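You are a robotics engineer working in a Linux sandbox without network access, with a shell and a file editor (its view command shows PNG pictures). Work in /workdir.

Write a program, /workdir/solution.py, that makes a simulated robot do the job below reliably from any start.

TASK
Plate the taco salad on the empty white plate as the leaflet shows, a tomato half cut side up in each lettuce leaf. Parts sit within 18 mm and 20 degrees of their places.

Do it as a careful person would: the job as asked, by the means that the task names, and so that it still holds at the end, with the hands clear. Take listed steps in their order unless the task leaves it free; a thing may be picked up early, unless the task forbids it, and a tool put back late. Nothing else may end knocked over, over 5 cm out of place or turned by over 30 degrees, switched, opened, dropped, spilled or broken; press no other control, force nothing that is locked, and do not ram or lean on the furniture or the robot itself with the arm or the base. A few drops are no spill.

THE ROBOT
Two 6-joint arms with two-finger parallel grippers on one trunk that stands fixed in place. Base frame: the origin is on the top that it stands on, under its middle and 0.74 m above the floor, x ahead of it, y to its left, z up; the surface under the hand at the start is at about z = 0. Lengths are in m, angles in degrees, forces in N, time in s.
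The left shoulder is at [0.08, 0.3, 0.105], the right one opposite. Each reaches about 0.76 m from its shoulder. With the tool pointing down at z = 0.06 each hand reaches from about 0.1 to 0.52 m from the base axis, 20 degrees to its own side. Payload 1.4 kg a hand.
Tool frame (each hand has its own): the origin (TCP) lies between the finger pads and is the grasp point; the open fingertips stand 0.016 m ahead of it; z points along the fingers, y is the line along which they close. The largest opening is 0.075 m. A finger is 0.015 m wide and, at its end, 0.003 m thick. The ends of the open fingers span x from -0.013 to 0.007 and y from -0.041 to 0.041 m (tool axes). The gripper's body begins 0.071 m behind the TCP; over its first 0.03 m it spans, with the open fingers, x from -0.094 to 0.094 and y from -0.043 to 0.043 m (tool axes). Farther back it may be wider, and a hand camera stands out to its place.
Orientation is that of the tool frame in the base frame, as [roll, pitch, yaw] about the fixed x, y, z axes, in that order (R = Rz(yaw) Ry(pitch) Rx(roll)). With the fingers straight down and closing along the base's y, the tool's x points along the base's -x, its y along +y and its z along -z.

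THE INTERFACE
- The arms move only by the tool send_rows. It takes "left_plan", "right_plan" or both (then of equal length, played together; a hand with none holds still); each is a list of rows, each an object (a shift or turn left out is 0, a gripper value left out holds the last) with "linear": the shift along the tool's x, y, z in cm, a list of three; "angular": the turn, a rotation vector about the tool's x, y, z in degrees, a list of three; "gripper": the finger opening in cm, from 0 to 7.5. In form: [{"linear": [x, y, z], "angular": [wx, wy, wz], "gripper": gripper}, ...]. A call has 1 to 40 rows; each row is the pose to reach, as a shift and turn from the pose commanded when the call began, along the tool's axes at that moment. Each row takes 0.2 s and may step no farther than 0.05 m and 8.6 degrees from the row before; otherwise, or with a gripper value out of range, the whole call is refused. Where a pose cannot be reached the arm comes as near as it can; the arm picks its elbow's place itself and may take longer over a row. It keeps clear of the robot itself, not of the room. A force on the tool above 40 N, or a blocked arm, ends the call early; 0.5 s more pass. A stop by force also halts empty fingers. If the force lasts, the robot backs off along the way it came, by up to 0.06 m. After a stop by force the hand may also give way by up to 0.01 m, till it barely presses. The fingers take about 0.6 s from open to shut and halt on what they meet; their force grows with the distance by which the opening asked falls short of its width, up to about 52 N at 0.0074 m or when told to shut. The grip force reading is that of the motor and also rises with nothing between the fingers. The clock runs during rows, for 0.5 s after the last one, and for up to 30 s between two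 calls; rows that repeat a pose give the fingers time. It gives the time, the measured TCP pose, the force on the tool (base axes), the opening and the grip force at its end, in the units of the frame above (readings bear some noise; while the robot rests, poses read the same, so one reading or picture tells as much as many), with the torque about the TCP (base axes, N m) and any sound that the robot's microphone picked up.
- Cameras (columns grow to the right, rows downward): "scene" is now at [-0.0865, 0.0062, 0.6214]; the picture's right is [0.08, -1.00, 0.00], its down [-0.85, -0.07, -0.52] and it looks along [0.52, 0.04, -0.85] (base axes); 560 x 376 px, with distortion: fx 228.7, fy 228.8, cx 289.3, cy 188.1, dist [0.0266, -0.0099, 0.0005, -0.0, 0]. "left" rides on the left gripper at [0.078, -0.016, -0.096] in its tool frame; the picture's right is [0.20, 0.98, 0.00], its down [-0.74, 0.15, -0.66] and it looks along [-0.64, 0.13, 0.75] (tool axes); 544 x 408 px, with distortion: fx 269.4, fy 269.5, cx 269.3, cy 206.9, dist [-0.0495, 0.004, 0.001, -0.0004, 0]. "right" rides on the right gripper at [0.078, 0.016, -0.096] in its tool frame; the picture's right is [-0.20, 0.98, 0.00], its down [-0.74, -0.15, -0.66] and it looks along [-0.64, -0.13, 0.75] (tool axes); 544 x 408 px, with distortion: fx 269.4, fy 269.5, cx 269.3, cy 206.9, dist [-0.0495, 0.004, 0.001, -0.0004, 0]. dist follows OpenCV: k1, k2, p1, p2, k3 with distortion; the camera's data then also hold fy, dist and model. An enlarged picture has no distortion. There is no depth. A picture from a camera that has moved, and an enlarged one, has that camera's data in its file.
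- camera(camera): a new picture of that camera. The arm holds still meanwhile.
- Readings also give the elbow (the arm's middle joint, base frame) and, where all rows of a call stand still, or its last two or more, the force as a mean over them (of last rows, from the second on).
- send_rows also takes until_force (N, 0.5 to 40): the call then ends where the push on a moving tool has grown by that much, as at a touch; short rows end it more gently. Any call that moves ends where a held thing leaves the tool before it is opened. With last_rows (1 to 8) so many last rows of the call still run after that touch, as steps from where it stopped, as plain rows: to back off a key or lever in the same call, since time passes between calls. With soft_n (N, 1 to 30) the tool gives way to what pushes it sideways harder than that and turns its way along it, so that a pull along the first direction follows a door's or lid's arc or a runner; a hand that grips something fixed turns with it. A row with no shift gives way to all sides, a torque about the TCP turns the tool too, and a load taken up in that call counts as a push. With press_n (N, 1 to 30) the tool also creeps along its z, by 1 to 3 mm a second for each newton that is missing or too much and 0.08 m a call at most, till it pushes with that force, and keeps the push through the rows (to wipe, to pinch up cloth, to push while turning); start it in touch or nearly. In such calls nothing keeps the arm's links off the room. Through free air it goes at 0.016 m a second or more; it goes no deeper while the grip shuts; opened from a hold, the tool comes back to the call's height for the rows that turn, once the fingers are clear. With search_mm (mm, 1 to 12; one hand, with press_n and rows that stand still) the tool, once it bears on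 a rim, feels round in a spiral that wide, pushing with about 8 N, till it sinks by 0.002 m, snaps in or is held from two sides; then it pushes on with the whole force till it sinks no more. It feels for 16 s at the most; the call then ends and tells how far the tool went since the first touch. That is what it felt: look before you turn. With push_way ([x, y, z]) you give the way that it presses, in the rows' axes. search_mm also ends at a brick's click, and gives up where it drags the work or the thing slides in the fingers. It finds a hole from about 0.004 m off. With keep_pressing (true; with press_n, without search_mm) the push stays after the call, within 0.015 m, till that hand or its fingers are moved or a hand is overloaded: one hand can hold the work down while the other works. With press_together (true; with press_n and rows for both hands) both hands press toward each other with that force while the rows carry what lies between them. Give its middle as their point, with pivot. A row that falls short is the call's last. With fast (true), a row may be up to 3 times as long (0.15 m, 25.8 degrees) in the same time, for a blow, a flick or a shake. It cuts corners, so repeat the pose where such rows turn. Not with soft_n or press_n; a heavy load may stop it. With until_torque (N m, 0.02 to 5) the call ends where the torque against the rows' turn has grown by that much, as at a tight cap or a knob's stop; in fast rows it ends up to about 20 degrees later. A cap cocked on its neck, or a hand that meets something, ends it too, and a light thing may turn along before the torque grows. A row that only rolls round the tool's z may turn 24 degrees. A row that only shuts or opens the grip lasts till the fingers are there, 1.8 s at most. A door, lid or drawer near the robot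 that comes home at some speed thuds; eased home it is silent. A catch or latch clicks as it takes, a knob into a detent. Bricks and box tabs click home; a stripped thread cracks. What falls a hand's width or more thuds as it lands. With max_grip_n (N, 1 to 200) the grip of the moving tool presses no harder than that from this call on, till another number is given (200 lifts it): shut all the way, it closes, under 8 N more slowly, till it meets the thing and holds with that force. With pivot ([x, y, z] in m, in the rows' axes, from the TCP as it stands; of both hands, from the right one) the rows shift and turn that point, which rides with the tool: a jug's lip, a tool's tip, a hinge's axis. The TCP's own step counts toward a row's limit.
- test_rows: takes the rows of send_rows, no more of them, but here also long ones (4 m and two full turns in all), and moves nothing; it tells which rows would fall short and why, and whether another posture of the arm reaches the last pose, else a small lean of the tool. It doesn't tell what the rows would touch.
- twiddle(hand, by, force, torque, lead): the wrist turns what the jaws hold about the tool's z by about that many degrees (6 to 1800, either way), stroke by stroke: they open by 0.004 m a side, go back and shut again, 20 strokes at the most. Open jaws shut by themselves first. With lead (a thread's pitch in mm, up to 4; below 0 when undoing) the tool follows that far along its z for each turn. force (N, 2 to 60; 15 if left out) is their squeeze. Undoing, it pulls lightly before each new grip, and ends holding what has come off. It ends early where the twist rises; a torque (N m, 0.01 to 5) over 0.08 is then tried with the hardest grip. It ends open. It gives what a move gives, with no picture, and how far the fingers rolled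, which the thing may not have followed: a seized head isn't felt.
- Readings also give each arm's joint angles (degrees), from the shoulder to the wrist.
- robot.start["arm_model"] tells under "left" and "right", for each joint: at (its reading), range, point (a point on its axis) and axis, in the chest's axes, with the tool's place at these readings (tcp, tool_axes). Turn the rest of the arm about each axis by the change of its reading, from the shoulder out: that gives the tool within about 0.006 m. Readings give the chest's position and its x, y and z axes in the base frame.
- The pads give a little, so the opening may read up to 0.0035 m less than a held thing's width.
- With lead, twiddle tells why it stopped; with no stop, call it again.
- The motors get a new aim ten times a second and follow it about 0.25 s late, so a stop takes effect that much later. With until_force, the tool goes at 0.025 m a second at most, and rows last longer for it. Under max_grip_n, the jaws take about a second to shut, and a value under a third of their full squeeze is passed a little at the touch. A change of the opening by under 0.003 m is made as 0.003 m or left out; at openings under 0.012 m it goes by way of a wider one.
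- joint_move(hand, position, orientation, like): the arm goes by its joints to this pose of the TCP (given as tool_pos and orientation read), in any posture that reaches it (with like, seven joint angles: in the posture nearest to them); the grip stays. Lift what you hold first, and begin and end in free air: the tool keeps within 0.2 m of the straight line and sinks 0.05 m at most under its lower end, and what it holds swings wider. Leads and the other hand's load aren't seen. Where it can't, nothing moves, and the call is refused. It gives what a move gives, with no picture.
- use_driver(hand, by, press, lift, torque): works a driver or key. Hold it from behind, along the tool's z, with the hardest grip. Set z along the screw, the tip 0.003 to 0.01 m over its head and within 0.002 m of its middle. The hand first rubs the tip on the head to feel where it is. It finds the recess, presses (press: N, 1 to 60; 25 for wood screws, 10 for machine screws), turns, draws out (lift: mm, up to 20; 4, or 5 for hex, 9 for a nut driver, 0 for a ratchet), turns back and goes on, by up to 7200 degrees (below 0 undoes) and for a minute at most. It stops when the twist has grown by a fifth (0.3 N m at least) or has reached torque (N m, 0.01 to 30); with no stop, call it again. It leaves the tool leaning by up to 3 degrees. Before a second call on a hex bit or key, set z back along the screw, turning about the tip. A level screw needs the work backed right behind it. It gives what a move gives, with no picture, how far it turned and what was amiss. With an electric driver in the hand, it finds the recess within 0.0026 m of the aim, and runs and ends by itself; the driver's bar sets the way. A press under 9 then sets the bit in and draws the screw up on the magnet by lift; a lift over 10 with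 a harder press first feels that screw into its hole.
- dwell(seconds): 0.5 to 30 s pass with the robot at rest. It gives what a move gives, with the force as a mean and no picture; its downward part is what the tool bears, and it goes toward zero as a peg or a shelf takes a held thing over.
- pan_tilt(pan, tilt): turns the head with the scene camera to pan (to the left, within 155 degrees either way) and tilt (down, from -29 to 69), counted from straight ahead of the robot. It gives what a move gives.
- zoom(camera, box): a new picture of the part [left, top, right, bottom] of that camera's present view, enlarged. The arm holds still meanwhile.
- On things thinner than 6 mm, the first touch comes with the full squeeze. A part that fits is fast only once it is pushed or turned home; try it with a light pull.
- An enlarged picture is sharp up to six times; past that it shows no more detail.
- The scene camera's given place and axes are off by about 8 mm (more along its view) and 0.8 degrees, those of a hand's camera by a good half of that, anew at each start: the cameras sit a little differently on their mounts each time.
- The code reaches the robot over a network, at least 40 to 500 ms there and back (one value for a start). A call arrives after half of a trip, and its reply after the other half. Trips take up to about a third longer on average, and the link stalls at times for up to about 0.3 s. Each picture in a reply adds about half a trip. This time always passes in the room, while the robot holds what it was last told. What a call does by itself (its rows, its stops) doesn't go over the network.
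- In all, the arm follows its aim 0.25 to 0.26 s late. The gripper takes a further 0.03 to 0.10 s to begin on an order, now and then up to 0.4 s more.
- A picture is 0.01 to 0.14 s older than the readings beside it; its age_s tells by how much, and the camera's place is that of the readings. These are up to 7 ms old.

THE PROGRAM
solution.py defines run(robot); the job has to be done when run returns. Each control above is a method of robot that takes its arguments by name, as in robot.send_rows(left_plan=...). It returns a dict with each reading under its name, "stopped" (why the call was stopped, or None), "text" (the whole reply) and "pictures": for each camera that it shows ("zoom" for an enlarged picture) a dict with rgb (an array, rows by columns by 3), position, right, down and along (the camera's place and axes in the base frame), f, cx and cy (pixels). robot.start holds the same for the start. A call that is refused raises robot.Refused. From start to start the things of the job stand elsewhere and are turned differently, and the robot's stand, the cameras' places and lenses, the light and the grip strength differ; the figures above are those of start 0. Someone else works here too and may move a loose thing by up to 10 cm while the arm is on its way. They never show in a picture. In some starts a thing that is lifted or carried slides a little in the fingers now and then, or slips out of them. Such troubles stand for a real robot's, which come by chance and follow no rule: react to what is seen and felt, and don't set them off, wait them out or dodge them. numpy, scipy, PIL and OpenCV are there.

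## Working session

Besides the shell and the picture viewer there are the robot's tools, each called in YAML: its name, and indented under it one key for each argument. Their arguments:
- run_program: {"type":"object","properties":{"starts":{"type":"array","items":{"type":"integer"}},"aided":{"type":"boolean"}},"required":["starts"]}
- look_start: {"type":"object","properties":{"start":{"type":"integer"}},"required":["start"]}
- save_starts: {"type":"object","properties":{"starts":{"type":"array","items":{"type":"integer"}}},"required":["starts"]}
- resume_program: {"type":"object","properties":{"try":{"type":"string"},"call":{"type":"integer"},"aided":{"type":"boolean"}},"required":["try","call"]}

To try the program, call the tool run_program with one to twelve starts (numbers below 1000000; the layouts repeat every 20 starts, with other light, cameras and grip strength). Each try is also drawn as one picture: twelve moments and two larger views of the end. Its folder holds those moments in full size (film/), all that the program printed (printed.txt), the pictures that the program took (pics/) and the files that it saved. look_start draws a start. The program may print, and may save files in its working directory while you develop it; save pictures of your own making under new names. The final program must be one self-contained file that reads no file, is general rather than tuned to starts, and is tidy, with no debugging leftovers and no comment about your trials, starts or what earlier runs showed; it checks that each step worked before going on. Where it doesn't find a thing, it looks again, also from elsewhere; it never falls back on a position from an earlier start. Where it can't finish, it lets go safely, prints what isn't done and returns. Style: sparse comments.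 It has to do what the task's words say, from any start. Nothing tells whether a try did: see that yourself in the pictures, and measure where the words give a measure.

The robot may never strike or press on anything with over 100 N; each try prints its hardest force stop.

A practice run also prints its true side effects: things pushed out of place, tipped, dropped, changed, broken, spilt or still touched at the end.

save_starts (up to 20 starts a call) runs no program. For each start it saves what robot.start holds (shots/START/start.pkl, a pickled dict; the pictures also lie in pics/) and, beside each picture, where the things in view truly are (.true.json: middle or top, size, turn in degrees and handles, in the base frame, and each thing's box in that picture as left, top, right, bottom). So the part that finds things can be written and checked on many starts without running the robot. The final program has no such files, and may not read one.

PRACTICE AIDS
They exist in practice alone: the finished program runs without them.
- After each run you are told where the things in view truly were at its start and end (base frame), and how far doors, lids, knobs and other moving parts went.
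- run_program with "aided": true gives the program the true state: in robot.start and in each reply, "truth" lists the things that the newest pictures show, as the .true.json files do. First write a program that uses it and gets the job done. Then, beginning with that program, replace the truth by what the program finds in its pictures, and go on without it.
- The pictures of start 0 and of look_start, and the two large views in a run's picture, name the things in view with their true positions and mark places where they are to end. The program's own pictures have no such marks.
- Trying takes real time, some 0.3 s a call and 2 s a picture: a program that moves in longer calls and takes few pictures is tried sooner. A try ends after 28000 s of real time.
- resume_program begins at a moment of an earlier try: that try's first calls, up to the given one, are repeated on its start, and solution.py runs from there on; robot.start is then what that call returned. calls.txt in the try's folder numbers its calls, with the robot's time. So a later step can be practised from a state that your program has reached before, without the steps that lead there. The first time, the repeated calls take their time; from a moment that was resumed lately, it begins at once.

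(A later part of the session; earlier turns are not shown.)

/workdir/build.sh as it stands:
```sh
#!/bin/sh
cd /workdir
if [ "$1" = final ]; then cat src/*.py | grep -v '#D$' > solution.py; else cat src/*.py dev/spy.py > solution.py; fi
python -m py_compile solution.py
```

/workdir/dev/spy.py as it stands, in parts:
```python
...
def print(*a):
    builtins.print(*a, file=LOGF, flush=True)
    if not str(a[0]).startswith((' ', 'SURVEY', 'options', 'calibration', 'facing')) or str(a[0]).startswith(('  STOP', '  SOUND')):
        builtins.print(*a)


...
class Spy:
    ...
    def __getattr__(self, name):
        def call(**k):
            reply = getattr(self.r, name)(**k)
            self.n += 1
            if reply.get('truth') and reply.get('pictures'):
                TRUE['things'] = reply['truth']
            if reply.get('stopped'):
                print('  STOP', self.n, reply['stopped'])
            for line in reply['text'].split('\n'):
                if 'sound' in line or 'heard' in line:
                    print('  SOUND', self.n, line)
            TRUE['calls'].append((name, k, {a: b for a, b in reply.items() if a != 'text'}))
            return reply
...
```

run_program:
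  starts: [100,101,103,104,106,108,109,110,112,114,115,116]

```text
start 100: the program ran to its end; ended at 629 s after 401 calls; force stops 0; side effects: none; picture: runs/082_start100/film.png
truly, at the start (base frame, m): serving plate middle [0.356, -0.005, 0.012], turned -93.0 degrees; filled tortilla bowl middle [0.444, 0.346, 0.034], turned -146.0 degrees; salsa pot middle [0.308, 0.285, 0.022], turned 76.0 degrees; sour cream pot middle [0.167, 0.245, 0.015], turned -65.0 degrees; lettuce leaf middle [0.235, -0.225, 0.018], turned 86.0 degrees; vine tomato half middle [0.488, -0.391, 0.011], turned 99.0 degrees; lettuce leaf middle [0.3, -0.225, 0.018], turned -93.0 degrees; vine tomato half middle [0.413, -0.346, 0.015], turned 135.0 degrees; lettuce leaf middle [0.433, -0.24, 0.018], turned -96.0 degrees; vine tomato half middle [0.273, -0.417, 0.011], turned 110.0 degrees; lime wedge middle [0.311, -0.355, 0.019], turned -90.0 degrees; lime wedge middle [0.256, -0.355, 0.019], turned -84.0 degrees; prep board middle [0.352, 0.29, 0.004], turned -96.0 degrees; prep board middle [0.35, -0.295, 0.004], turned -90.0 degrees; checked tea towel middle [0.367, 0.535, 0.024], its own corners [[0.404, 0.484, 0.001], [0.246, 0.552, 0.001], [0.293, 0.468, 0.001], [0.553, 0.599, 0.001]], 17% lying open; plating leaflet middle [0.625, 0.0, 0.133], turned -90.0 degrees
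truly, at the end (base frame, m): serving plate middle [0.356, -0.005, 0.012], turned -93.0 degrees; filled tortilla bowl middle [0.353, -0.008, 0.033], turned -94.0 degrees; salsa pot middle [0.276, 0.033, 0.021], turned -152.0 degrees; sour cream pot middle [0.272, -0.042, 0.021], turned 127.0 degrees; lettuce leaf middle [0.388, -0.092, 0.017], turned 20.0 degrees; vine tomato half middle [0.392, 0.083, 0.017], turned 169.0 degrees; lettuce leaf middle [0.394, 0.082, 0.017], turned 158.0 degrees; vine tomato half middle [0.388, -0.093, 0.017], turned 179.0 degrees; lettuce leaf middle [0.451, -0.005, 0.017], turned -91.0 degrees; vine tomato half middle [0.449, -0.006, 0.017], turned -163.0 degrees; lime wedge middle [0.322, 0.079, 0.018], turned 23.0 degrees; lime wedge middle [0.317, -0.091, 0.018], turned 153.0 degrees; checked tea towel middle [0.367, 0.535, 0.024], its own corners [[0.404, 0.484, 0.001], [0.246, 0.552, 0.001], [0.293, 0.468, 0.001], [0.553, 0.599, 0.001]], 17% lying open
The taco salad is plated.

start 101: the program ran to its end; ended at 876 s after 537 calls; force stops 0; side effects: none; picture: runs/082_start101/film.png
truly, at the start (base frame, m): serving plate middle [0.36, 0.0, 0.012], turned -90.0 degrees; filled tortilla bowl middle [0.417, 0.368, 0.034], turned -163.0 degrees; salsa pot middle [0.209, 0.302, 0.02], turned -145.0 degrees; sour cream pot middle [0.304, 0.259, 0.022], turned 75.0 degrees; lettuce leaf middle [0.2, -0.22, 0.014], turned -49.0 degrees; vine tomato half middle [0.459, -0.405, 0.015], turned 155.0 degrees; lettuce leaf middle [0.35, -0.24, 0.018], turned -91.0 degrees; vine tomato half middle [0.398, -0.381, 0.015], turned -166.0 degrees; lettuce leaf middle [0.487, -0.32, 0.015], turned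 -81.0 degrees; vine tomato half middle [0.365, -0.325, 0.015], turned -90.0 degrees; lime wedge middle [0.311, -0.355, 0.019], turned -90.0 degrees; lime wedge middle [0.256, -0.355, 0.019], turned -84.0 degrees; prep board middle [0.349, 0.278, 0.004], turned -88.0 degrees; prep board middle [0.35, -0.295, 0.004], turned -90.0 degrees; checked tea towel middle [0.367, 0.535, 0.024], its own corners [[0.404, 0.484, 0.001], [0.246, 0.552, 0.001], [0.293, 0.468, 0.001], [0.553, 0.599, 0.001]], 17% lying open; plating leaflet middle [0.629, -0.004, 0.133], turned -92.0 degrees
truly, at the end (base frame, m): serving plate middle [0.36, 0.0, 0.012], turned -90.0 degrees; filled tortilla bowl middle [0.358, -0.003, 0.033], turned -89.0 degrees; salsa pot middle [0.276, 0.035, 0.021], turned 95.0 degrees; sour cream pot middle [0.276, -0.041, 0.021], turned -114.0 degrees; lettuce leaf middle [0.392, 0.09, 0.017], turned -22.0 degrees; vine tomato half middle [0.395, 0.09, 0.017], turned -168.0 degrees; lettuce leaf middle [0.392, -0.086, 0.017], turned -156.0 degrees; vine tomato half middle [0.455, 0.004, 0.017], turned 96.0 degrees; lettuce leaf middle [0.453, 0.005, 0.017], turned -90.0 degrees; vine tomato half middle [0.392, -0.086, 0.017], turned -86.0 degrees; lime wedge middle [0.324, 0.081, 0.018], turned 24.0 degrees; lime wedge middle [0.319, -0.086, 0.018], turned 158.0 degrees; checked tea towel middle [0.367, 0.535, 0.024], its own corners [[0.404, 0.484, 0.001], [0.246, 0.552, 0.001], [0.293, 0.468, 0.001], [0.553, 0.599, 0.001]], 17% lying open
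the left arm finds no way with the leaf; looking again
the left arm finds no way with the leaf; looking again
the left arm finds no way with the leaf; looking again
the left arm finds no way with the leaf; looking again
the left arm finds no way with the leaf; looking again
the left arm finds no way with the leaf; looking again
the left arm finds no way with the leaf; looking again
the fingers missed the tomato; looking again
The taco salad is plated.

start 103: the program ran to its end; ended at 671 s after 465 calls; force stops 0; side effects: none; picture: runs/082_start103/film.png
truly, at the start (base frame, m): serving plate middle [0.344, 0.111, 0.012], turned -89.0 degrees; filled tortilla bowl middle [0.438, 0.355, 0.034], turned -172.0 degrees; salsa pot middle [0.314, 0.37, 0.022], turned -120.0 degrees; sour cream pot middle [0.212, 0.329, 0.02], turned 1.0 degrees; lettuce leaf middle [0.249, -0.151, 0.018], turned -84.0 degrees; vine tomato half middle [0.469, -0.242, 0.015], turned -73.0 degrees; lettuce leaf middle [0.35, -0.14, 0.018], turned -91.0 degrees; vine tomato half middle [0.262, -0.287, 0.015], turned 65.0 degrees; lettuce leaf middle [0.435, -0.107, 0.018], turned -112.0 degrees; vine tomato half middle [0.374, -0.309, 0.015], turned -13.0 degrees; lime wedge middle [0.311, -0.255, 0.019], turned -90.0 degrees; lime wedge middle [0.176, -0.094, 0.012], turned 147.0 degrees; prep board middle [0.35, 0.375, 0.004], turned -90.0 degrees; prep board middle [0.35, -0.195, 0.004], turned -90.0 degrees; plating leaflet middle [0.62, 0.096, 0.133], turned -91.0 degrees; checked tea towel middle [0.367, 0.635, 0.024], its own corners [[0.404, 0.584, 0.001], [0.246, 0.652, 0.001], [0.293, 0.568, 0.001], [0.553, 0.699, 0.001]], 17% lying open
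truly, at the end (base frame, m): serving plate middle [0.344, 0.111, 0.012], turned -89.0 degrees; filled tortilla bowl middle [0.337, 0.107, 0.033], turned -90.0 degrees; salsa pot middle [0.258, 0.146, 0.021], turned -174.0 degrees; sour cream pot middle [0.261, 0.071, 0.021], turned 130.0 degrees; lettuce leaf middle [0.434, 0.108, 0.017], turned 88.0 degrees; vine tomato half middle [0.379, 0.02, 0.017], turned -41.0 degrees; lettuce leaf middle [0.376, 0.199, 0.017], turned -21.0 degrees; vine tomato half middle [0.378, 0.199, 0.017], turned -6.0 degrees; lettuce leaf middle [0.378, 0.023, 0.017], turned -160.0 degrees; vine tomato half middle [0.436, 0.104, 0.017], turned -75.0 degrees; lime wedge middle [0.303, 0.193, 0.018], turned 27.0 degrees; lime wedge middle [0.306, 0.027, 0.018], turned 156.0 degrees; checked tea towel middle [0.367, 0.635, 0.024], its own corners [[0.404, 0.584, 0.001], [0.246, 0.652, 0.001], [0.293, 0.568, 0.001], [0.553, 0.699, 0.001]], 17% lying open
the sour cream slipped; looking again
The taco salad is plated.

start 104: the program ran to its end; ended at 795 s after 537 calls; force stops 0; side effects: none; picture: runs/082_start104/film.png
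truly, at the start (base frame, m): serving plate middle [0.36, 0.1, 0.012], turned -90.0 degrees; filled tortilla bowl middle [0.395, 0.419, 0.034], turned 136.0 degrees; salsa pot middle [0.185, 0.329, 0.015], turned 0.0 degrees; sour cream pot middle [0.266, 0.408, 0.022], turned -33.0 degrees; lettuce leaf middle [0.208, -0.109, 0.014], turned 105.0 degrees; vine tomato half middle [0.384, -0.261, 0.015], turned -121.0 degrees; lettuce leaf middle [0.323, -0.158, 0.018], turned -102.0 degrees; vine tomato half middle [0.291, -0.319, 0.01], turned 32.0 degrees; lettuce leaf middle [0.476, -0.203, 0.018], turned 79.0 degrees; vine tomato half middle [0.473, -0.295, 0.015], turned 159.0 degrees; lime wedge middle [0.311, -0.255, 0.019], turned -90.0 degrees; lime wedge middle [0.256, -0.255, 0.019], turned -84.0 degrees; prep board middle [0.377, 0.362, 0.004], turned -89.0 degrees; prep board middle [0.35, -0.195, 0.004], turned -90.0 degrees; plating leaflet middle [0.625, 0.1, 0.133], turned -90.0 degrees; checked tea towel middle [0.367, 0.635, 0.024], its own corners [[0.404, 0.584, 0.001], [0.246, 0.652, 0.001], [0.293, 0.568, 0.001], [0.553, 0.699, 0.001]], 17% lying open
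truly, at the end (base frame, m): serving plate middle [0.36, 0.1, 0.012], turned -90.0 degrees; filled tortilla bowl middle [0.359, 0.098, 0.033], turned -90.0 degrees; salsa pot middle [0.276, 0.133, 0.021], turned 147.0 degrees; sour cream pot middle [0.276, 0.061, 0.021], turned 101.0 degrees; lettuce leaf middle [0.395, 0.188, 0.017], turned 157.0 degrees; vine tomato half middle [0.396, 0.011, 0.017], turned -98.0 degrees; lettuce leaf middle [0.396, 0.013, 0.017], turned -161.0 degrees; vine tomato half middle [0.458, 0.096, 0.017], turned 135.0 degrees; lettuce leaf middle [0.458, 0.102, 0.017], turned -90.0 degrees; vine tomato half middle [0.397, 0.189, 0.017], turned -175.0 degrees; lime wedge middle [0.32, 0.017, 0.018], turned 156.0 degrees; lime wedge middle [0.321, 0.183, 0.018], turned 26.0 degrees; checked tea towel middle [0.367, 0.635, 0.024], its own corners [[0.404, 0.584, 0.001], [0.246, 0.652, 0.001], [0.293, 0.568, 0.001], [0.553, 0.699, 0.001]], 17% lying open
The taco salad is plated.

start 106: the program ran to its end; ended at 962 s after 722 calls; force stops 0; side effects: none; picture: runs/082_start106/film.png
truly, at the start (base frame, m): serving plate middle [0.36, 0.15, 0.012], turned -90.0 degrees; filled tortilla bowl middle [0.431, 0.492, 0.034], turned 15.0 degrees; salsa pot middle [0.187, 0.357, 0.015], turned -104.0 degrees; sour cream pot middle [0.165, 0.431, 0.015], turned -22.0 degrees; lettuce leaf middle [0.225, -0.055, 0.018], turned 177.0 degrees; vine tomato half middle [0.358, -0.248, 0.015], turned 103.0 degrees; lettuce leaf middle [0.27, -0.129, 0.018], turned -17.0 degrees; vine tomato half middle [0.477, -0.241, 0.015], turned 153.0 degrees; lettuce leaf middle [0.438, -0.052, 0.018], turned -150.0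 degrees; vine tomato half middle [0.459, -0.169, 0.015], turned -116.0 degrees; lime wedge middle [0.311, -0.205, 0.019], turned -90.0 degrees; lime wedge middle [0.256, -0.205, 0.019], turned -84.0 degrees; prep board middle [0.372, 0.444, 0.004], turned -86.0 degrees; prep board middle [0.35, -0.145, 0.004], turned -90.0 degrees; plating leaflet middle [0.623, 0.144, 0.133], turned -90.0 degrees; checked tea towel middle [0.367, 0.685, 0.024], its own corners [[0.404, 0.634, 0.001], [0.246, 0.702, 0.001], [0.293, 0.618, 0.001], [0.553, 0.749, 0.001]], 17% lying open
truly, at the end (base frame, m): serving plate middle [0.36, 0.15, 0.012], turned -90.0 degrees; filled tortilla bowl middle [0.359, 0.153, 0.033], turned -89.0 degrees; salsa pot middle [0.275, 0.185, 0.021], turned -80.0 degrees; sour cream pot middle [0.278, 0.111, 0.021], turned 105.0 degrees; lettuce leaf middle [0.454, 0.149, 0.017], turned 90.0 degrees; vine tomato half middle [0.454, 0.149, 0.017], turned 169.0 degrees; lettuce leaf middle [0.397, 0.236, 0.017], turned 158.0 degrees; vine tomato half middle [0.397, 0.235, 0.017], turned 164.0 degrees; lettuce leaf middle [0.395, 0.065, 0.017], turned 22.0 degrees; vine tomato half middle [0.395, 0.065, 0.017], turned -174.0 degrees; lime wedge middle [0.322, 0.069, 0.018], turned 157.0 degrees; lime wedge middle [0.319, 0.236, 0.018], turned 25.0 degrees; checked tea towel middle [0.367, 0.685, 0.024], its own corners [[0.404, 0.634, 0.001], [0.246, 0.702, 0.001], [0.293, 0.618, 0.001], [0.553, 0.749, 0.001]], 17% lying open
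The taco salad is plated.

start 108: the program ran to its end; ended at 873 s after 468 calls; force stops 0; side effects: none; picture: runs/082_start108/film.png
truly, at the start (base frame, m): serving plate middle [0.36, 0.1, 0.012], turned -90.0 degrees; filled tortilla bowl middle [0.436, 0.359, 0.034], turned 9.0 degrees; salsa pot middle [0.325, 0.321, 0.022], turned 89.0 degrees; lettuce leaf middle [0.267, -0.14, 0.018], turned -86.0 degrees; vine tomato half middle [0.257, -0.319, 0.01], turned -175.0 degrees; lettuce leaf middle [0.35, -0.14, 0.018], turned -91.0 degrees; vine tomato half middle [0.309, -0.32, 0.01], turned 62.0 degrees; lettuce leaf middle [0.474, -0.115, 0.018], turned 109.0 degrees; vine tomato half middle [0.471, -0.266, 0.015], turned -54.0 degrees; lime wedge middle [0.311, -0.255, 0.019], turned -90.0 degrees; lime wedge middle [0.256, -0.255, 0.019], turned -84.0 degrees; prep board middle [0.366, 0.401, 0.004], turned -80.0 degrees; prep board middle [0.35, -0.195, 0.004], turned -90.0 degrees; plating leaflet middle [0.628, 0.086, 0.133], turned -89.0 degrees; checked tea towel middle [0.367, 0.635, 0.024], its own corners [[0.404, 0.584, 0.001], [0.246, 0.652, 0.001], [0.293, 0.568, 0.001], [0.553, 0.699, 0.001]], 17% lying open
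truly, at the end (base frame, m): serving plate middle [0.36, 0.1, 0.012], turned -90.0 degrees; filled tortilla bowl middle [0.359, 0.1, 0.033], turned -89.0 degrees; salsa pot middle [0.275, 0.135, 0.021], turned 24.0 degrees; sour cream pot middle [0.276, 0.064, 0.021], turned 143.0 degrees; lettuce leaf middle [0.453, 0.099, 0.017], turned 88.0 degrees; vine tomato half middle [0.452, 0.095, 0.017], turned -88.0 degrees; lettuce leaf middle [0.393, 0.187, 0.017], turned -22.0 degrees; vine tomato half middle [0.399, 0.182, 0.017], turned -118.0 degrees; lettuce leaf middle [0.392, 0.014, 0.017], turned -156.0 degrees; vine tomato half middle [0.394, 0.013, 0.017], turned 158.0 degrees; lime wedge middle [0.323, 0.016, 0.018], turned 155.0 degrees; lime wedge middle [0.319, 0.181, 0.018], turned 26.0 degrees; checked tea towel middle [0.367, 0.635, 0.024], its own corners [[0.404, 0.584, 0.001], [0.246, 0.652, 0.001], [0.293, 0.568, 0.001], [0.553, 0.699, 0.001]], 17% lying open
the arm was stopped with the sour cream; looking again
the arm was stopped with the sour cream; looking again
The taco salad is plated.

start 109: the program ran to its end; ended at 758 s after 477 calls; force stops 0; side effects: none; picture: runs/082_start109/film.png
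truly, at the start (base frame, m): serving plate middle [0.352, 0.107, 0.012], turned -89.0 degrees; filled tortilla bowl middle [0.386, 0.355, 0.034], turned -163.0 degrees; salsa pot middle [0.203, 0.31, 0.019], turned -92.0 degrees; lettuce leaf middle [0.209, -0.113, 0.015], turned 0.0 degrees; vine tomato half middle [0.463, -0.256, 0.015], turned -76.0 degrees; lettuce leaf middle [0.325, -0.114, 0.018], turned 77.0 degrees; vine tomato half middle [0.485, -0.308, 0.01], turned 95.0 degrees; lettuce leaf middle [0.456, -0.152, 0.018], turned 9.0 degrees; vine tomato half middle [0.366, -0.308, 0.015], turned -75.0 degrees; lime wedge middle [0.311, -0.255, 0.019], turned -90.0 degrees; lime wedge middle [0.256, -0.255, 0.019], turned -84.0 degrees; prep board middle [0.35, 0.375, 0.004], turned -90.0 degrees; prep board middle [0.35, -0.195, 0.004], turned -90.0 degrees; plating leaflet middle [0.629, 0.085, 0.133], turned -88.0 degrees; checked tea towel middle [0.367, 0.635, 0.024], its own corners [[0.404, 0.584, 0.001], [0.246, 0.652, 0.001], [0.293, 0.568, 0.001], [0.553, 0.699, 0.001]], 17% lying open
truly, at the end (base frame, m): serving plate middle [0.352, 0.107, 0.012], turned -89.0 degrees; filled tortilla bowl middle [0.351, 0.101, 0.033], turned -91.0 degrees; salsa pot middle [0.269, 0.14, 0.021], turned 44.0 degrees; sour cream pot middle [0.269, 0.07, 0.021], turned -85.0 degrees; lettuce leaf middle [0.384, 0.191, 0.017], turned 161.0 degrees; vine tomato half middle [0.39, 0.018, 0.017], turned -59.0 degrees; lettuce leaf middle [0.447, 0.104, 0.017], turned -89.0 degrees; vine tomato half middle [0.445, 0.105, 0.017], turned 133.0 degrees; lettuce leaf middle [0.39, 0.02, 0.017], turned 25.0 degrees; vine tomato half middle [0.384, 0.189,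 0.017], turned -58.0 degrees; lime wedge middle [0.316, 0.023, 0.018], turned 155.0 degrees; lime wedge middle [0.31, 0.189, 0.018], turned 25.0 degrees; checked tea towel middle [0.367, 0.635, 0.024], its own corners [[0.404, 0.584, 0.001], [0.246, 0.652, 0.001], [0.293, 0.568, 0.001], [0.553, 0.699, 0.001]], 17% lying open
The taco salad is plated.

start 110: the program ran to its end; ended at 761 s after 464 calls; force stops 0; side effects: none; picture: runs/082_start110/film.png
truly, at the start (base frame, m): serving plate middle [0.36, 0.1, 0.012], turned -90.0 degrees; filled tortilla bowl middle [0.399, 0.455, 0.034], turned 82.0 degrees; salsa pot middle [0.279, 0.343, 0.022], turned 16.0 degrees; sour cream pot middle [0.203, 0.326, 0.015], turned 33.0 degrees; lettuce leaf middle [0.267, -0.14, 0.018], turned -86.0 degrees; vine tomato half middle [0.489, -0.311, 0.008], turned -54.0 degrees; lettuce leaf middle [0.35, -0.14, 0.018], turned -91.0 degrees; vine tomato half middle [0.398, -0.218, 0.015], turned 89.0 degrees; lettuce leaf middle [0.435, -0.114, 0.018], turned -99.0 degrees; vine tomato half middle [0.352, -0.321, 0.01], turned -108.0 degrees; lime wedge middle [0.311, -0.255, 0.019], turned -90.0 degrees; lime wedge middle [0.172, -0.078, 0.012], turned 29.0 degrees; prep board middle [0.353, 0.396, 0.004], turned -79.0 degrees; prep board middle [0.35, -0.195, 0.004], turned -90.0 degrees; plating leaflet middle [0.625, 0.1, 0.133], turned -90.0 degrees; checked tea towel middle [0.367, 0.635, 0.024], its own corners [[0.404, 0.584, 0.001], [0.246, 0.652, 0.001], [0.293, 0.568, 0.001], [0.553, 0.699, 0.001]], 17% lying open
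truly, at the end (base frame, m): serving plate middle [0.36, 0.1, 0.012], turned -90.0 degrees; filled tortilla bowl middle [0.361, 0.103, 0.033], turned -85.0 degrees; salsa pot middle [0.275, 0.137, 0.021], turned -18.0 degrees; sour cream pot middle [0.277, 0.061, 0.021], turned 160.0 degrees; lettuce leaf middle [0.457, 0.099, 0.017], turned 88.0 degrees; vine tomato half middle [0.397, 0.189, 0.017], turned -112.0 degrees; lettuce leaf middle [0.393, 0.189, 0.017], turned -24.0 degrees; vine tomato half middle [0.396, 0.01, 0.017], turned 112.0 degrees; lettuce leaf middle [0.395, 0.012, 0.017], turned -161.0 degrees; vine tomato half middle [0.458, 0.095, 0.017], turned 3.0 degrees; lime wedge middle [0.321, 0.183, 0.018], turned 26.0 degrees; lime wedge middle [0.323, 0.012, 0.018], turned 157.0 degrees; checked tea towel middle [0.367, 0.635, 0.024], its own corners [[0.404, 0.584, 0.001], [0.246, 0.652, 0.001], [0.293, 0.568, 0.001], [0.553, 0.699, 0.001]], 17% lying open; prep board middle [0.353, 0.396, 0.004], turned -79.0 degrees
The taco salad is plated.

start 112: the program ran to its end; ended at 738 s after 459 calls; force stops 0; side effects: none; picture: runs/082_start112/film.png
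truly, at the start (base frame, m): serving plate middle [0.344, 0.01, 0.012], turned -92.0 degrees; filled tortilla bowl middle [0.493, 0.336, 0.033], turned 88.0 degrees; salsa pot middle [0.311, 0.32, 0.022], turned -52.0 degrees; sour cream pot middle [0.302, 0.226, 0.022], turned 43.0 degrees; lettuce leaf middle [0.24, -0.22, 0.018], turned 163.0 degrees; vine tomato half middle [0.476, -0.385, 0.015], turned 121.0 degrees; lettuce leaf middle [0.35, -0.24, 0.018], turned -91.0 degrees; vine tomato half middle [0.405, -0.42, 0.01], turned 15.0 degrees; lettuce leaf middle [0.46, -0.207, 0.018], turned 126.0 degrees; vine tomato half middle [0.336, -0.417, 0.011], turned 8.0 degrees; lime wedge middle [0.311, -0.355, 0.019], turned -90.0 degrees; lime wedge middle [0.256, -0.355, 0.019], turned -84.0 degrees; prep board middle [0.354, 0.281, 0.004], turned -92.0 degrees; prep board middle [0.35, -0.295, 0.004], turned -90.0 degrees; checked tea towel middle [0.367, 0.535, 0.024], its own corners [[0.404, 0.484, 0.001], [0.246, 0.552, 0.001], [0.293, 0.468, 0.001], [0.553, 0.599, 0.001]], 17% lying open; plating leaflet middle [0.625, 0.0, 0.133], turned -90.0 degrees
truly, at the end (base frame, m): serving plate middle [0.344, 0.01, 0.012], turned -92.0 degrees; filled tortilla bowl middle [0.342, 0.014, 0.033], turned -90.0 degrees; salsa pot middle [0.261, 0.043, 0.021], turned 104.0 degrees; sour cream pot middle [0.262, -0.03, 0.021], turned 170.0 degrees; lettuce leaf middle [0.38, 0.099, 0.017], turned -24.0 degrees; vine tomato half middle [0.378, -0.071, 0.017], turned 38.0 degrees; lettuce leaf middle [0.437, 0.013, 0.017], turned -91.0 degrees; vine tomato half middle [0.437, 0.014, 0.017], turned 104.0 degrees; lettuce leaf middle [0.379, -0.071, 0.017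], turned 22.0 degrees; vine tomato half middle [0.381, 0.099, 0.017], turned 170.0 degrees; lime wedge middle [0.305, 0.092, 0.018], turned 26.0 degrees; lime wedge middle [0.307, -0.071, 0.018], turned 156.0 degrees; checked tea towel middle [0.367, 0.535, 0.024], its own corners [[0.404, 0.484, 0.001], [0.246, 0.552, 0.001], [0.293, 0.468, 0.001], [0.553, 0.599, 0.001]], 17% lying open
The taco salad is plated.

start 114: the program ran to its end; ended at 731 s after 450 calls; force stops 0; side effects: none; picture: runs/082_start114/film.png
truly, at the start (base frame, m): serving plate middle [0.39, 0.113, 0.012], turned -138.0 degrees; filled tortilla bowl middle [0.66, 0.354, 0.034], turned -158.0 degrees; salsa pot middle [0.406, 0.377, 0.015], turned 48.0 degrees; sour cream pot middle [0.537, 0.289, 0.022], turned -126.0 degrees; lettuce leaf middle [0.169, 0.037, 0.018], turned 164.0 degrees; vine tomato half middle [0.044, -0.144, 0.01], turned -50.0 degrees; lettuce leaf middle [0.194, -0.087, 0.018], turned 135.0 degrees; vine tomato half middle [0.201, -0.277, 0.01], turned -179.0 degrees; lettuce leaf middle [0.296, -0.136, 0.018], turned -23.0 degrees; vine tomato half middle [0.17, -0.134, 0.015], turned -135.0 degrees; lime wedge middle [0.11, -0.117, 0.019], turned -135.0 degrees; lime wedge middle [0.072, -0.078, 0.019], turned -129.0 degrees; prep board middle [0.606, 0.291, 0.004], turned -142.0 degrees; prep board middle [0.18, -0.103, 0.004], turned -135.0 degrees; plating leaflet middle [0.584, -0.093, 0.133], turned -135.0 degrees; checked tea towel middle [0.78, 0.472, 0.024], its own corners [[0.769, 0.411, 0.001], [0.706, 0.57, 0.001], [0.679, 0.478, 0.001], [0.956, 0.386, 0.001]], 17% lying open
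truly, at the end (base frame, m): serving plate middle [0.39, 0.113, 0.012], turned -138.0 degrees; filled tortilla bowl middle [0.389, 0.111, 0.033], turned -135.0 degrees; salsa pot middle [0.355, 0.198, 0.021], turned 80.0 degrees; sour cream pot middle [0.304, 0.143, 0.021], turned -39.0 degrees; lettuce leaf middle [0.476, 0.152, 0.017], turned 111.0 degrees; vine tomato half middle [0.478, 0.152, 0.017], turned -141.0 degrees; lettuce leaf middle [0.459, 0.048, 0.017], turned 46.0 degrees; vine tomato half middle [0.456, 0.046, 0.017], turned -150.0 degrees; lettuce leaf middle [0.352, 0.028, 0.017], turned 157.0 degrees; vine tomato half middle [0.353, 0.03, 0.017], turned 152.0 degrees; lime wedge middle [0.418, 0.198, 0.018], turned -18.0 degrees; lime wedge middle [0.306, 0.081, 0.018], turned 112.0 degrees
the left arm finds no way with the tomato; looking again
The taco salad is plated.

start 115: the program ran to its end; ended at 772 s after 445 calls; force stops 0; side effects: none; picture: runs/082_start115/film.png
truly, at the start (base frame, m): serving plate middle [0.36, 0.1, 0.012], turned -90.0 degrees; filled tortilla bowl middle [0.411, 0.341, 0.034], turned -104.0 degrees; salsa pot middle [0.282, 0.414, 0.022], turned 158.0 degrees; lettuce leaf middle [0.204, -0.128, 0.014], turned 42.0 degrees; vine tomato half middle [0.445, -0.225, 0.015], turned -90.0 degrees; lettuce leaf middle [0.311, -0.106, 0.018], turned -51.0 degrees; vine tomato half middle [0.431, -0.317, 0.011], turned 173.0 degrees; lettuce leaf middle [0.463, -0.149, 0.018], turned -28.0 degrees; vine tomato half middle [0.365, -0.225, 0.015], turned -90.0 degrees; lime wedge middle [0.311, -0.255, 0.019], turned -90.0 degrees; lime wedge middle [0.256, -0.255, 0.019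], turned -84.0 degrees; prep board middle [0.35, 0.375, 0.004], turned -90.0 degrees; prep board middle [0.35, -0.195, 0.004], turned -90.0 degrees; plating leaflet middle [0.625, 0.1, 0.133], turned -90.0 degrees; checked tea towel middle [0.367, 0.635, 0.024], its own corners [[0.404, 0.584, 0.001], [0.246, 0.652, 0.001], [0.293, 0.568, 0.001], [0.553, 0.699, 0.001]], 17% lying open
truly, at the end (base frame, m): serving plate middle [0.36, 0.1, 0.012], turned -90.0 degrees; filled tortilla bowl middle [0.359, 0.098, 0.033], turned -90.0 degrees; salsa pot middle [0.275, 0.137, 0.021], turned 50.0 degrees; sour cream pot middle [0.279, 0.063, 0.021], turned 90.0 degrees; lettuce leaf middle [0.399, 0.187, 0.017], turned -20.0 degrees; vine tomato half middle [0.46, 0.1, 0.017], turned -14.0 degrees; lettuce leaf middle [0.396, 0.013, 0.017], turned -159.0 degrees; vine tomato half middle [0.398, 0.188, 0.017], turned -34.0 degrees; lettuce leaf middle [0.457, 0.101, 0.017], turned -90.0 degrees; vine tomato half middle [0.396, 0.013, 0.017], turned -83.0 degrees; lime wedge middle [0.321, 0.019, 0.018], turned 155.0 degrees; lime wedge middle [0.322, 0.183, 0.018], turned 25.0 degrees; checked tea towel middle [0.367, 0.635, 0.024], its own corners [[0.404, 0.584, 0.001], [0.246, 0.652, 0.001], [0.293, 0.568, 0.001], [0.553, 0.699, 0.001]], 17% lying open; prep board middle [0.35, 0.375, 0.004], turned -90.0 degrees
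The taco salad is plated.

start 116: the program ran to its end; ended at 888 s after 455 calls; force stops 0; side effects: none; picture: runs/082_start116/film.png
truly, at the start (base frame, m): serving plate middle [0.338, 0.003, 0.012], turned -88.0 degrees; filled tortilla bowl middle [0.459, 0.319, 0.034], turned 67.0 degrees; salsa pot middle [0.169, 0.222, 0.015], turned -171.0 degrees; sour cream pot middle [0.207, 0.32, 0.019], turned 19.0 degrees; lettuce leaf middle [0.274, -0.236, 0.018], turned -90.0 degrees; vine tomato half middle [0.274, -0.415, 0.01], turned -171.0 degrees; lettuce leaf middle [0.356, -0.242, 0.018], turned -95.0 degrees; vine tomato half middle [0.366, -0.394, 0.015], turned 15.0 degrees; lettuce leaf middle [0.478, -0.339, 0.018], turned -86.0 degrees; vine tomato half middle [0.458, -0.194, 0.015], turned -156.0 degrees; lime wedge middle [0.309, -0.354, 0.019], turned -94.0 degrees; lime wedge middle [0.175, -0.247, 0.012], turned -87.0 degrees; prep board middle [0.35, 0.275, 0.004], turned -90.0 degrees; prep board middle [0.352, -0.296, 0.004], turned -94.0 degrees; checked tea towel middle [0.367, 0.535, 0.024], its own corners [[0.404, 0.484, 0.001], [0.246, 0.552, 0.001], [0.293, 0.468, 0.001], [0.553, 0.599, 0.001]], 17% lying open; plating leaflet middle [0.627, -0.067, 0.133], turned -88.0 degrees
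truly, at the end (base frame, m): serving plate middle [0.338, 0.003, 0.012], turned -88.0 degrees; filled tortilla bowl middle [0.338, 0.005, 0.033], turned -90.0 degrees; salsa pot middle [0.255, 0.04, 0.021], turned -33.0 degrees; sour cream pot middle [0.256, -0.03, 0.021], turned -92.0 degrees; lettuce leaf middle [0.429, 0.001, 0.017], turned -91.0 degrees; vine tomato half middle [0.373, 0.088, 0.017], turned 4.0 degrees; lettuce leaf middle [0.372, -0.082, 0.017], turned -161.0 degrees; vine tomato half middle [0.43, 0.0, 0.017], turned 134.0 degrees; lettuce leaf middle [0.373, 0.091, 0.017], turned -24.0 degrees; vine tomato half middle [0.372, -0.082, 0.017], turned 79.0 degrees; lime wedge middle [0.302, 0.087, 0.018], turned 24.0 degrees; lime wedge middle [0.3, -0.078, 0.018], turned 157.0 degrees; checked tea towel middle [0.367, 0.535, 0.024], its own corners [[0.404, 0.484, 0.001], [0.246, 0.552, 0.001], [0.293, 0.468, 0.001], [0.553, 0.599, 0.001]], 17% lying open
the salsa slipped; looking again
The taco salad is plated.
```

```bash
cd /workdir; cat > dev/judge.py <<'EOF'
"""lines: start facing | plate x y | bowl x y yaw | salsa x y | sour x y | 3x leaf x y yaw | 3x tomato x y | 2x lime x y yaw (mm, deg)"""
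import sys,numpy as np
for line in sys.stdin:
    if not line.strip(): continue
    g=[np.array(p.split(),float) for p in line.split('|')]
    (s,f),pl=g[0],g[1]; worst=[0,0]
    def chk(p,bear,r,face=None,per=360):
        a=np.radians(f+bear); d=np.hypot(*(p[:2]-pl-r*np.array([np.cos(a),np.sin(a)])))
        return d,(0 if face is None else abs((p[2]-(f+bear+face)+per/2)%per-per/2))
    res=[chk(g[2],0,0,-90),chk(g[3],156,91),chk(g[4],-156,91)]
    res+=[min(chk(p,b,91,90,180) for p in g[5].reshape(3,3)) for b in(0,68,-68)]
    res+=[min(chk(p,b,91) for p in g[6].reshape(3,2)) for b in(0,68,-68)]
    res+=[min(chk(p,b,91,-90) for p in g[7].reshape(2,3)) for b in(115,-115)]
    res=np.array(res); print(int(s),'worst mm %.0f deg %.0f'%tuple(res.max(0)),'OK' if (res.max(0)<(18,20)).all() else 'FAIL')
EOF
python dev/judge.py <<'EOF'
100 0|356 -5|353 -8 -94|276 33|272 -42|388 -92 20 394 82 158 451 -5 -91|392 83 388 -93 449 -6|322 79 23 317 -91 153
101 0|360 0|358 -3 -89|276 35|276 -41|392 90 -22 392 -86 -156 453 5 -90|395 90 455 4 392 -86|324 81 24 319 -86 158
103 0|344 111|337 107 -90|258 146|261 71|434 108 88 376 199 -21 378 23 -160|379 20 378 199 436 104|303 193 27 306 27 156
104 0|360 100|359 98 -90|276 133|276 61|395 188 157 396 13 -161 458 102 -90|396 11 458 96 397 189|320 17 156 321 183 26
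106 0|360 150|359 153 -89|275 185|278 111|454 149 90 397 236 158 395 65 22|454 149 397 235 395 65|322 69 157 319 236 25
108 0|360 100|359 100 -89|275 135|276 64|453 99 88 393 187 -22 392 14 -156|452 95 399 182 394 13|323 16 155 319 181 26
109 0|352 107|351 101 -91|269 140|269 70|384 191 161 447 104 -89 390 20 25|390 18 445 105 384 189|316 23 155 310 189 25
110 0|360 100|361 103 -85|275 137|277 61|457 99 88 393 189 -24 395 12 -161|397 189 396 10 458 95|321 183 26 323 12 157
112 0|344 10|342 14 -90|261 43|262 -30|380 99 -24 437 13 -91 379 -71 22|378 -71 437 14 381 99|305 92 26 307 -71 156
114 -45|390 113|389 111 -135|355 198|304 143|476 152 111 459 48 46 352 28 157|478 152 456 46 353 30|418 198 -18 306 81 112
115 0|360 100|359 98 -90|275 137|279 63|399 187 -20 396 13 -159 457 101 -90|460 100 398 188 396 13|321 19 155 322 183 25
116 0|338 3|338 5 -90|255 40|256 -30|429 1 -91 372 -82 -161 373 91 -24|373 88 430 0 372 -82|302 87 24 300 -78 157
EOF
cp solution.py dev/final_082.py; ls runs/082_start116; sed -n 1,6p runs/082_start116/calls.txt; sed -n 318,340p runs/081_start97/calls.txt | cut -c1-150
```

```text
100 worst mm 5 deg 4 OK
101 worst mm 6 deg 3 OK
103 worst mm 8 deg 2 OK
104 worst mm 8 deg 3 OK
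106 worst mm 4 deg 2 OK
108 worst mm 5 deg 2 OK
109 worst mm 6 deg 3 OK
110 worst mm 9 deg 5 OK
112 worst mm 5 deg 2 OK
114 worst mm 5 deg 2 OK
115 worst mm 9 deg 2 OK
116 worst mm 4 deg 3 OK
calls.txt
film
film.png
pics
printed.txt
solution.py
1 7.4 s send_rows
2 14.8 s send_rows
3 16.4 s pan_tilt
4 16.8 s camera
5 23.6 s send_rows
6 25.1 s dwell
318 485.2 s send_rows
319 486.5 s send_rows
320 487.6 s dwell
321 487.7 s camera
322 492.4 s send_rows
323 492.5 s camera
324 492.7 s zoom
325 493.9 s zoom
326 494.2 s zoom
327 494.9 s test_rows
328 498.3 s send_rows
329 499.4 s dwell
330 499.5 s zoom
331 499.8 s test_rows
332 501.3 s send_rows
333 502.5 s send_rows
334 503.6 s dwell
335 505.2 s send_rows
336 508.1 s send_rows
337 509.3 s dwell
338 513.8 s send_rows
339 514.6 s send_rows
340 515.4 s send_rows
```

View /workdir/runs/082_start116/film.png

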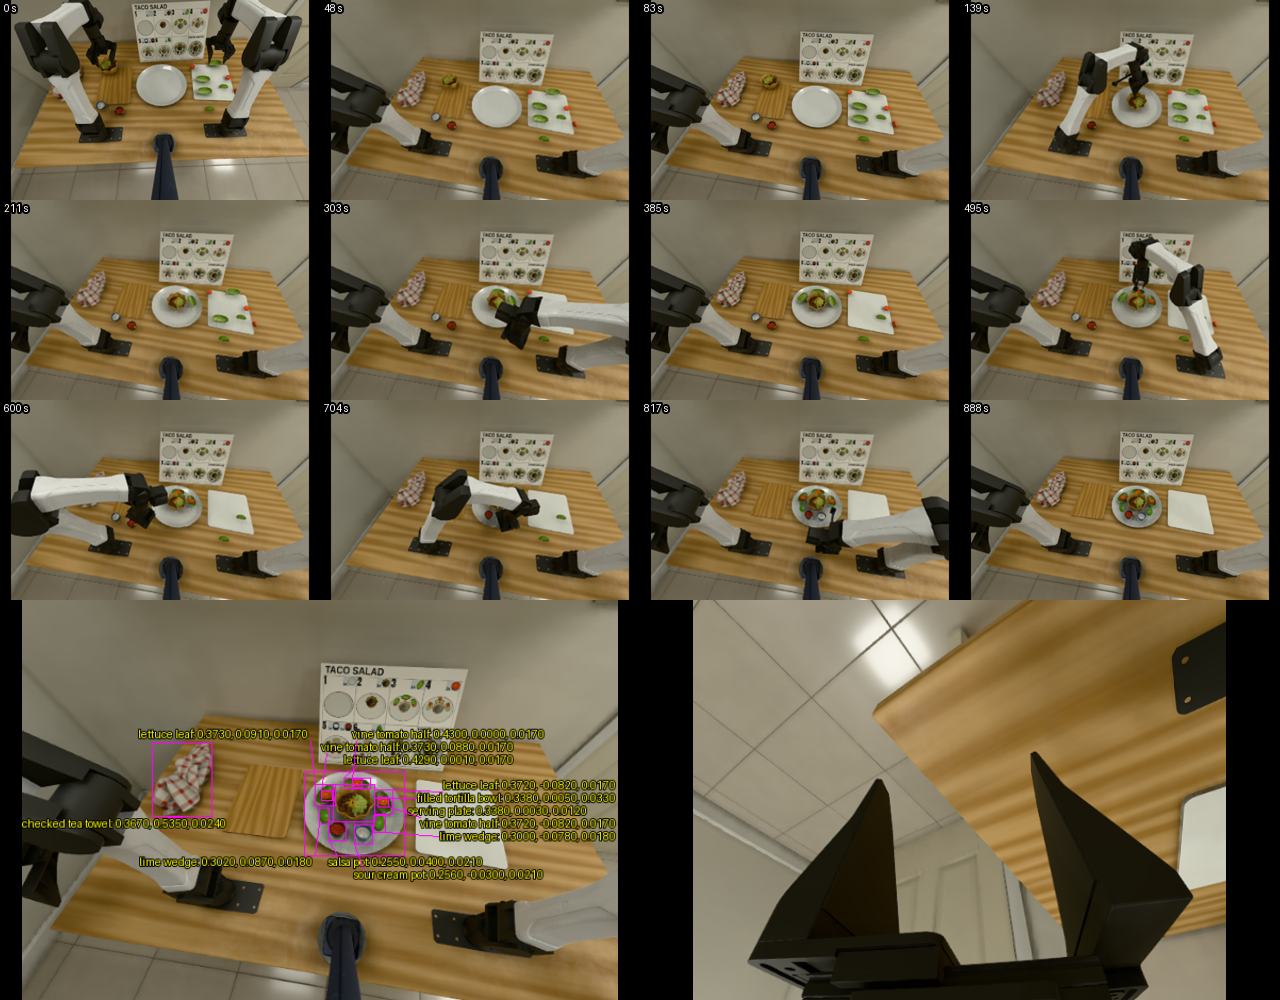

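```bash
cd /workdir; ls runs/082_start116/pics | wc -l; ls runs/082_start116/pics | tail -150 | grep png | tr '\n' ' '; echo; awk '{printf "%s:%s:%s ",$1,$2,substr($4,1,4)} END{print ""}' <(sed -n 290,385p runs/082_start116/calls.txt); grep -A4 -B4 "salsa slipped" runs/081_start82/log.txt | cut -c1-200; ls runs/081_start82 runs/081_start62; find runs -name calls.pkl | wc -l
```

```text
264
198_zoom.png 199_zoom.png 200_zoom.png 201_zoom.png 202_zoom.png 205_zoom.png 217_left.png 228_left.png 231_scene.png 232_zoom.png 233_zoom.png 234_zoom.png 235_zoom.png 236_zoom.png 239_zoom.png 251_right.png 262_right.png 264_scene.png 265_zoom.png 266_zoom.png 267_zoom.png 268_zoom.png 271_zoom.png 286_right.png 297_right.png 299_scene.png 300_zoom.png 301_zoom.png 302_zoom.png 305_zoom.png 317_right.png 327_right.png 329_scene.png 330_zoom.png 331_zoom.png 332_zoom.png 336_zoom.png 350_scene.png 351_zoom.png 352_zoom.png 353_zoom.png 354_zoom.png 355_zoom.png 356_zoom.png 357_zoom.png 358_zoom.png 362_zoom.png 373_left.png 383_left.png 385_scene.png 386_zoom.png 387_zoom.png 388_zoom.png 392_zoom.png 402_left.png 413_left.png 415_scene.png 416_zoom.png 417_zoom.png 420_zoom.png 429_right.png 440_right.png 442_scene.png 443_zoom.png 444_zoom.png 448_zoom.png 459_right.png 471_right.png 473_scene.png 474_zoom.png 478_zoom.png 488_left.png 499_left.png 501_scene.png 502_zoom.png 
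290:570.8:zoom 291:571.6:zoom 292:572.8:test 293:577.8:send 294:579.3:dwel 295:579.8:zoom 296:580.6:test 297:582.4:send 298:584.0:send 299:585.4:dwel 300:587.4:send 301:590.2:send 302:591.7:dwel 303:595.1:send 304:596.5:send 305:597.7:send 306:599.9:send 307:605.4:send 308:605.9:came 309:606.6:zoom 310:608.1:zoom 311:609.0:zoom 312:609.7:zoom 313:610.4:zoom 314:611.1:zoom 315:611.9:zoom 316:612.6:zoom 317:615.5:test 318:619.5:send 319:620.9:dwel 320:621.4:zoom 321:622.5:test 322:624.2:send 323:626.1:send 324:627.5:dwel 325:629.5:send 326:632.4:send 327:633.9:dwel 328:641.7:send 329:643.2:dwel 330:643.7:came 331:645.7:send 332:647.3:send 333:648.8:dwel 334:650.6:send 335:652.0:send 336:653.1:send 337:655.4:send 338:657.0:send 339:658.4:dwel 340:658.9:came 341:666.2:send 342:666.8:came 343:667.5:zoom 344:669.4:zoom 345:670.5:zoom 346:671.4:test 347:675.2:send 348:676.7:dwel 349:677.2:zoom 350:678.0:test 351:679.8:send 352:681.4:send 353:682.8:dwel 354:684.8:send 355:687.6:send 356:689.0:dwel 357:694.8:send 358:696.3:dwel 359:696.8:came 360:698.7:send 361:700.4:send 362:701.9:dwel 363:703.7:send 364:705.0:send 365:706.2:send 366:708.5:send 367:710.1:send 368:711.6:dwel 369:712.1:came 370:719.4:send 371:720.0:came 372:720.8:zoom 373:722.5:zoom 374:727.2:send 375:728.6:dwel 376:729.1:zoom 377:731.4:send 378:733.0:send 379:734.4:dwel 380:736.5:send 381:739.3:send 382:740.9:dwel 383:747.5:send 384:749.0:dwel 385:749.4:came 
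  hover salsa True (0.07 1.00) shift [0.6 1.3 5.2] z 9.1 tilt 0 | err [ 5.2 -1.1  2.1] yaw 52 ttilt 0 z 0.022
  shut True 0.0439 6.7 tilt 10 opening 67 elbow 124
  STOP 329 stopped in row 7 (left hand): the held thing left the tool; the commanded pose is now the measured one
  SHORT []
the salsa slipped; looking again
SURVEY 341 11  worst bowl 0.39 bow1/4 lea2/4 lea2/3 lea3/3 tom3/2 tom5/2 tom4/2 sou2/2
options [(2.6, 156, 'l', False), (1002.2, 156, 'r', False)]
  perch 0.0 0.09 against 0.0 0.08
  perch 0.018 0.08 against 0.0 0.08
runs/081_start62:
calls.txt
film.png
log.txt
printed.txt
solution.py
views.pkl

runs/081_start82:
calls.txt
film.png
log.txt
printed.txt
solution.py
views.pkl
6
```

```bash
cd /workdir; python - <<'EOF'
import glob,re,collections
carr=collections.Counter(); slips=[]
for f in sorted(glob.glob('runs/*/log.txt')):
    L=open(f).read().split('\n'); kind=None; held=False
    for l in L:
        m=re.match(r'  hover (sour cream|\w+)',l)
        if m: kind=m.group(1); held=False
        if l.startswith('  shut True'): held=True; carr[kind]+=1
        if l.startswith('  put'): held=False
        if held and 'slipped' in l: slips.append((f.split('/')[1],kind)); held=False
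print(carr,slips)
for f in sorted(glob.glob('runs/0[0-5]*/printed.txt')):
    for l in open(f):
        if 'slipped' in l: print(f,l.strip()[:80])
EOF
```

```text
Counter({'leaf': 314, 'tomato': 284, 'lime': 250, 'bowl': 131, 'salsa': 81, 'sour cream': 81}) [('046_start13', 'leaf'), ('046_start17', 'tomato'), ('062_start12', 'bowl'), ('070_start54', 'bowl'), ('081_start62', 'bowl'), ('081_start82', 'salsa'), ('081_start97', 'sour cream')]
runs/046_start13/printed.txt the leaf slipped; looking again
runs/046_start17/printed.txt the tomato slipped; looking again
```

```bash
cd /workdir; python - <<'EOF'
s=open('dev/spy.py').read()
# keep the pickles small: pictures only as compressed jpeg-free subset
s=s.replace("TRUE['calls'].append((name, k, {a: b for a, b in reply.items() if a != 'text'}))","TRUE['calls'].append((name, k, {a: b for a, b in reply.items() if a != 'text'}))")
open('dev/spy.py','w').write(s)
EOF
./build.sh; tail -5 solution.py
```

```text
        print('SCORE', score(TRUE['things'], round(cook.table.facing / (15 * DEG)) * 15 * DEG))


def slant(tool):
    return round(np.degrees(np.arccos(min(1, -tool[2, 2]))))
```

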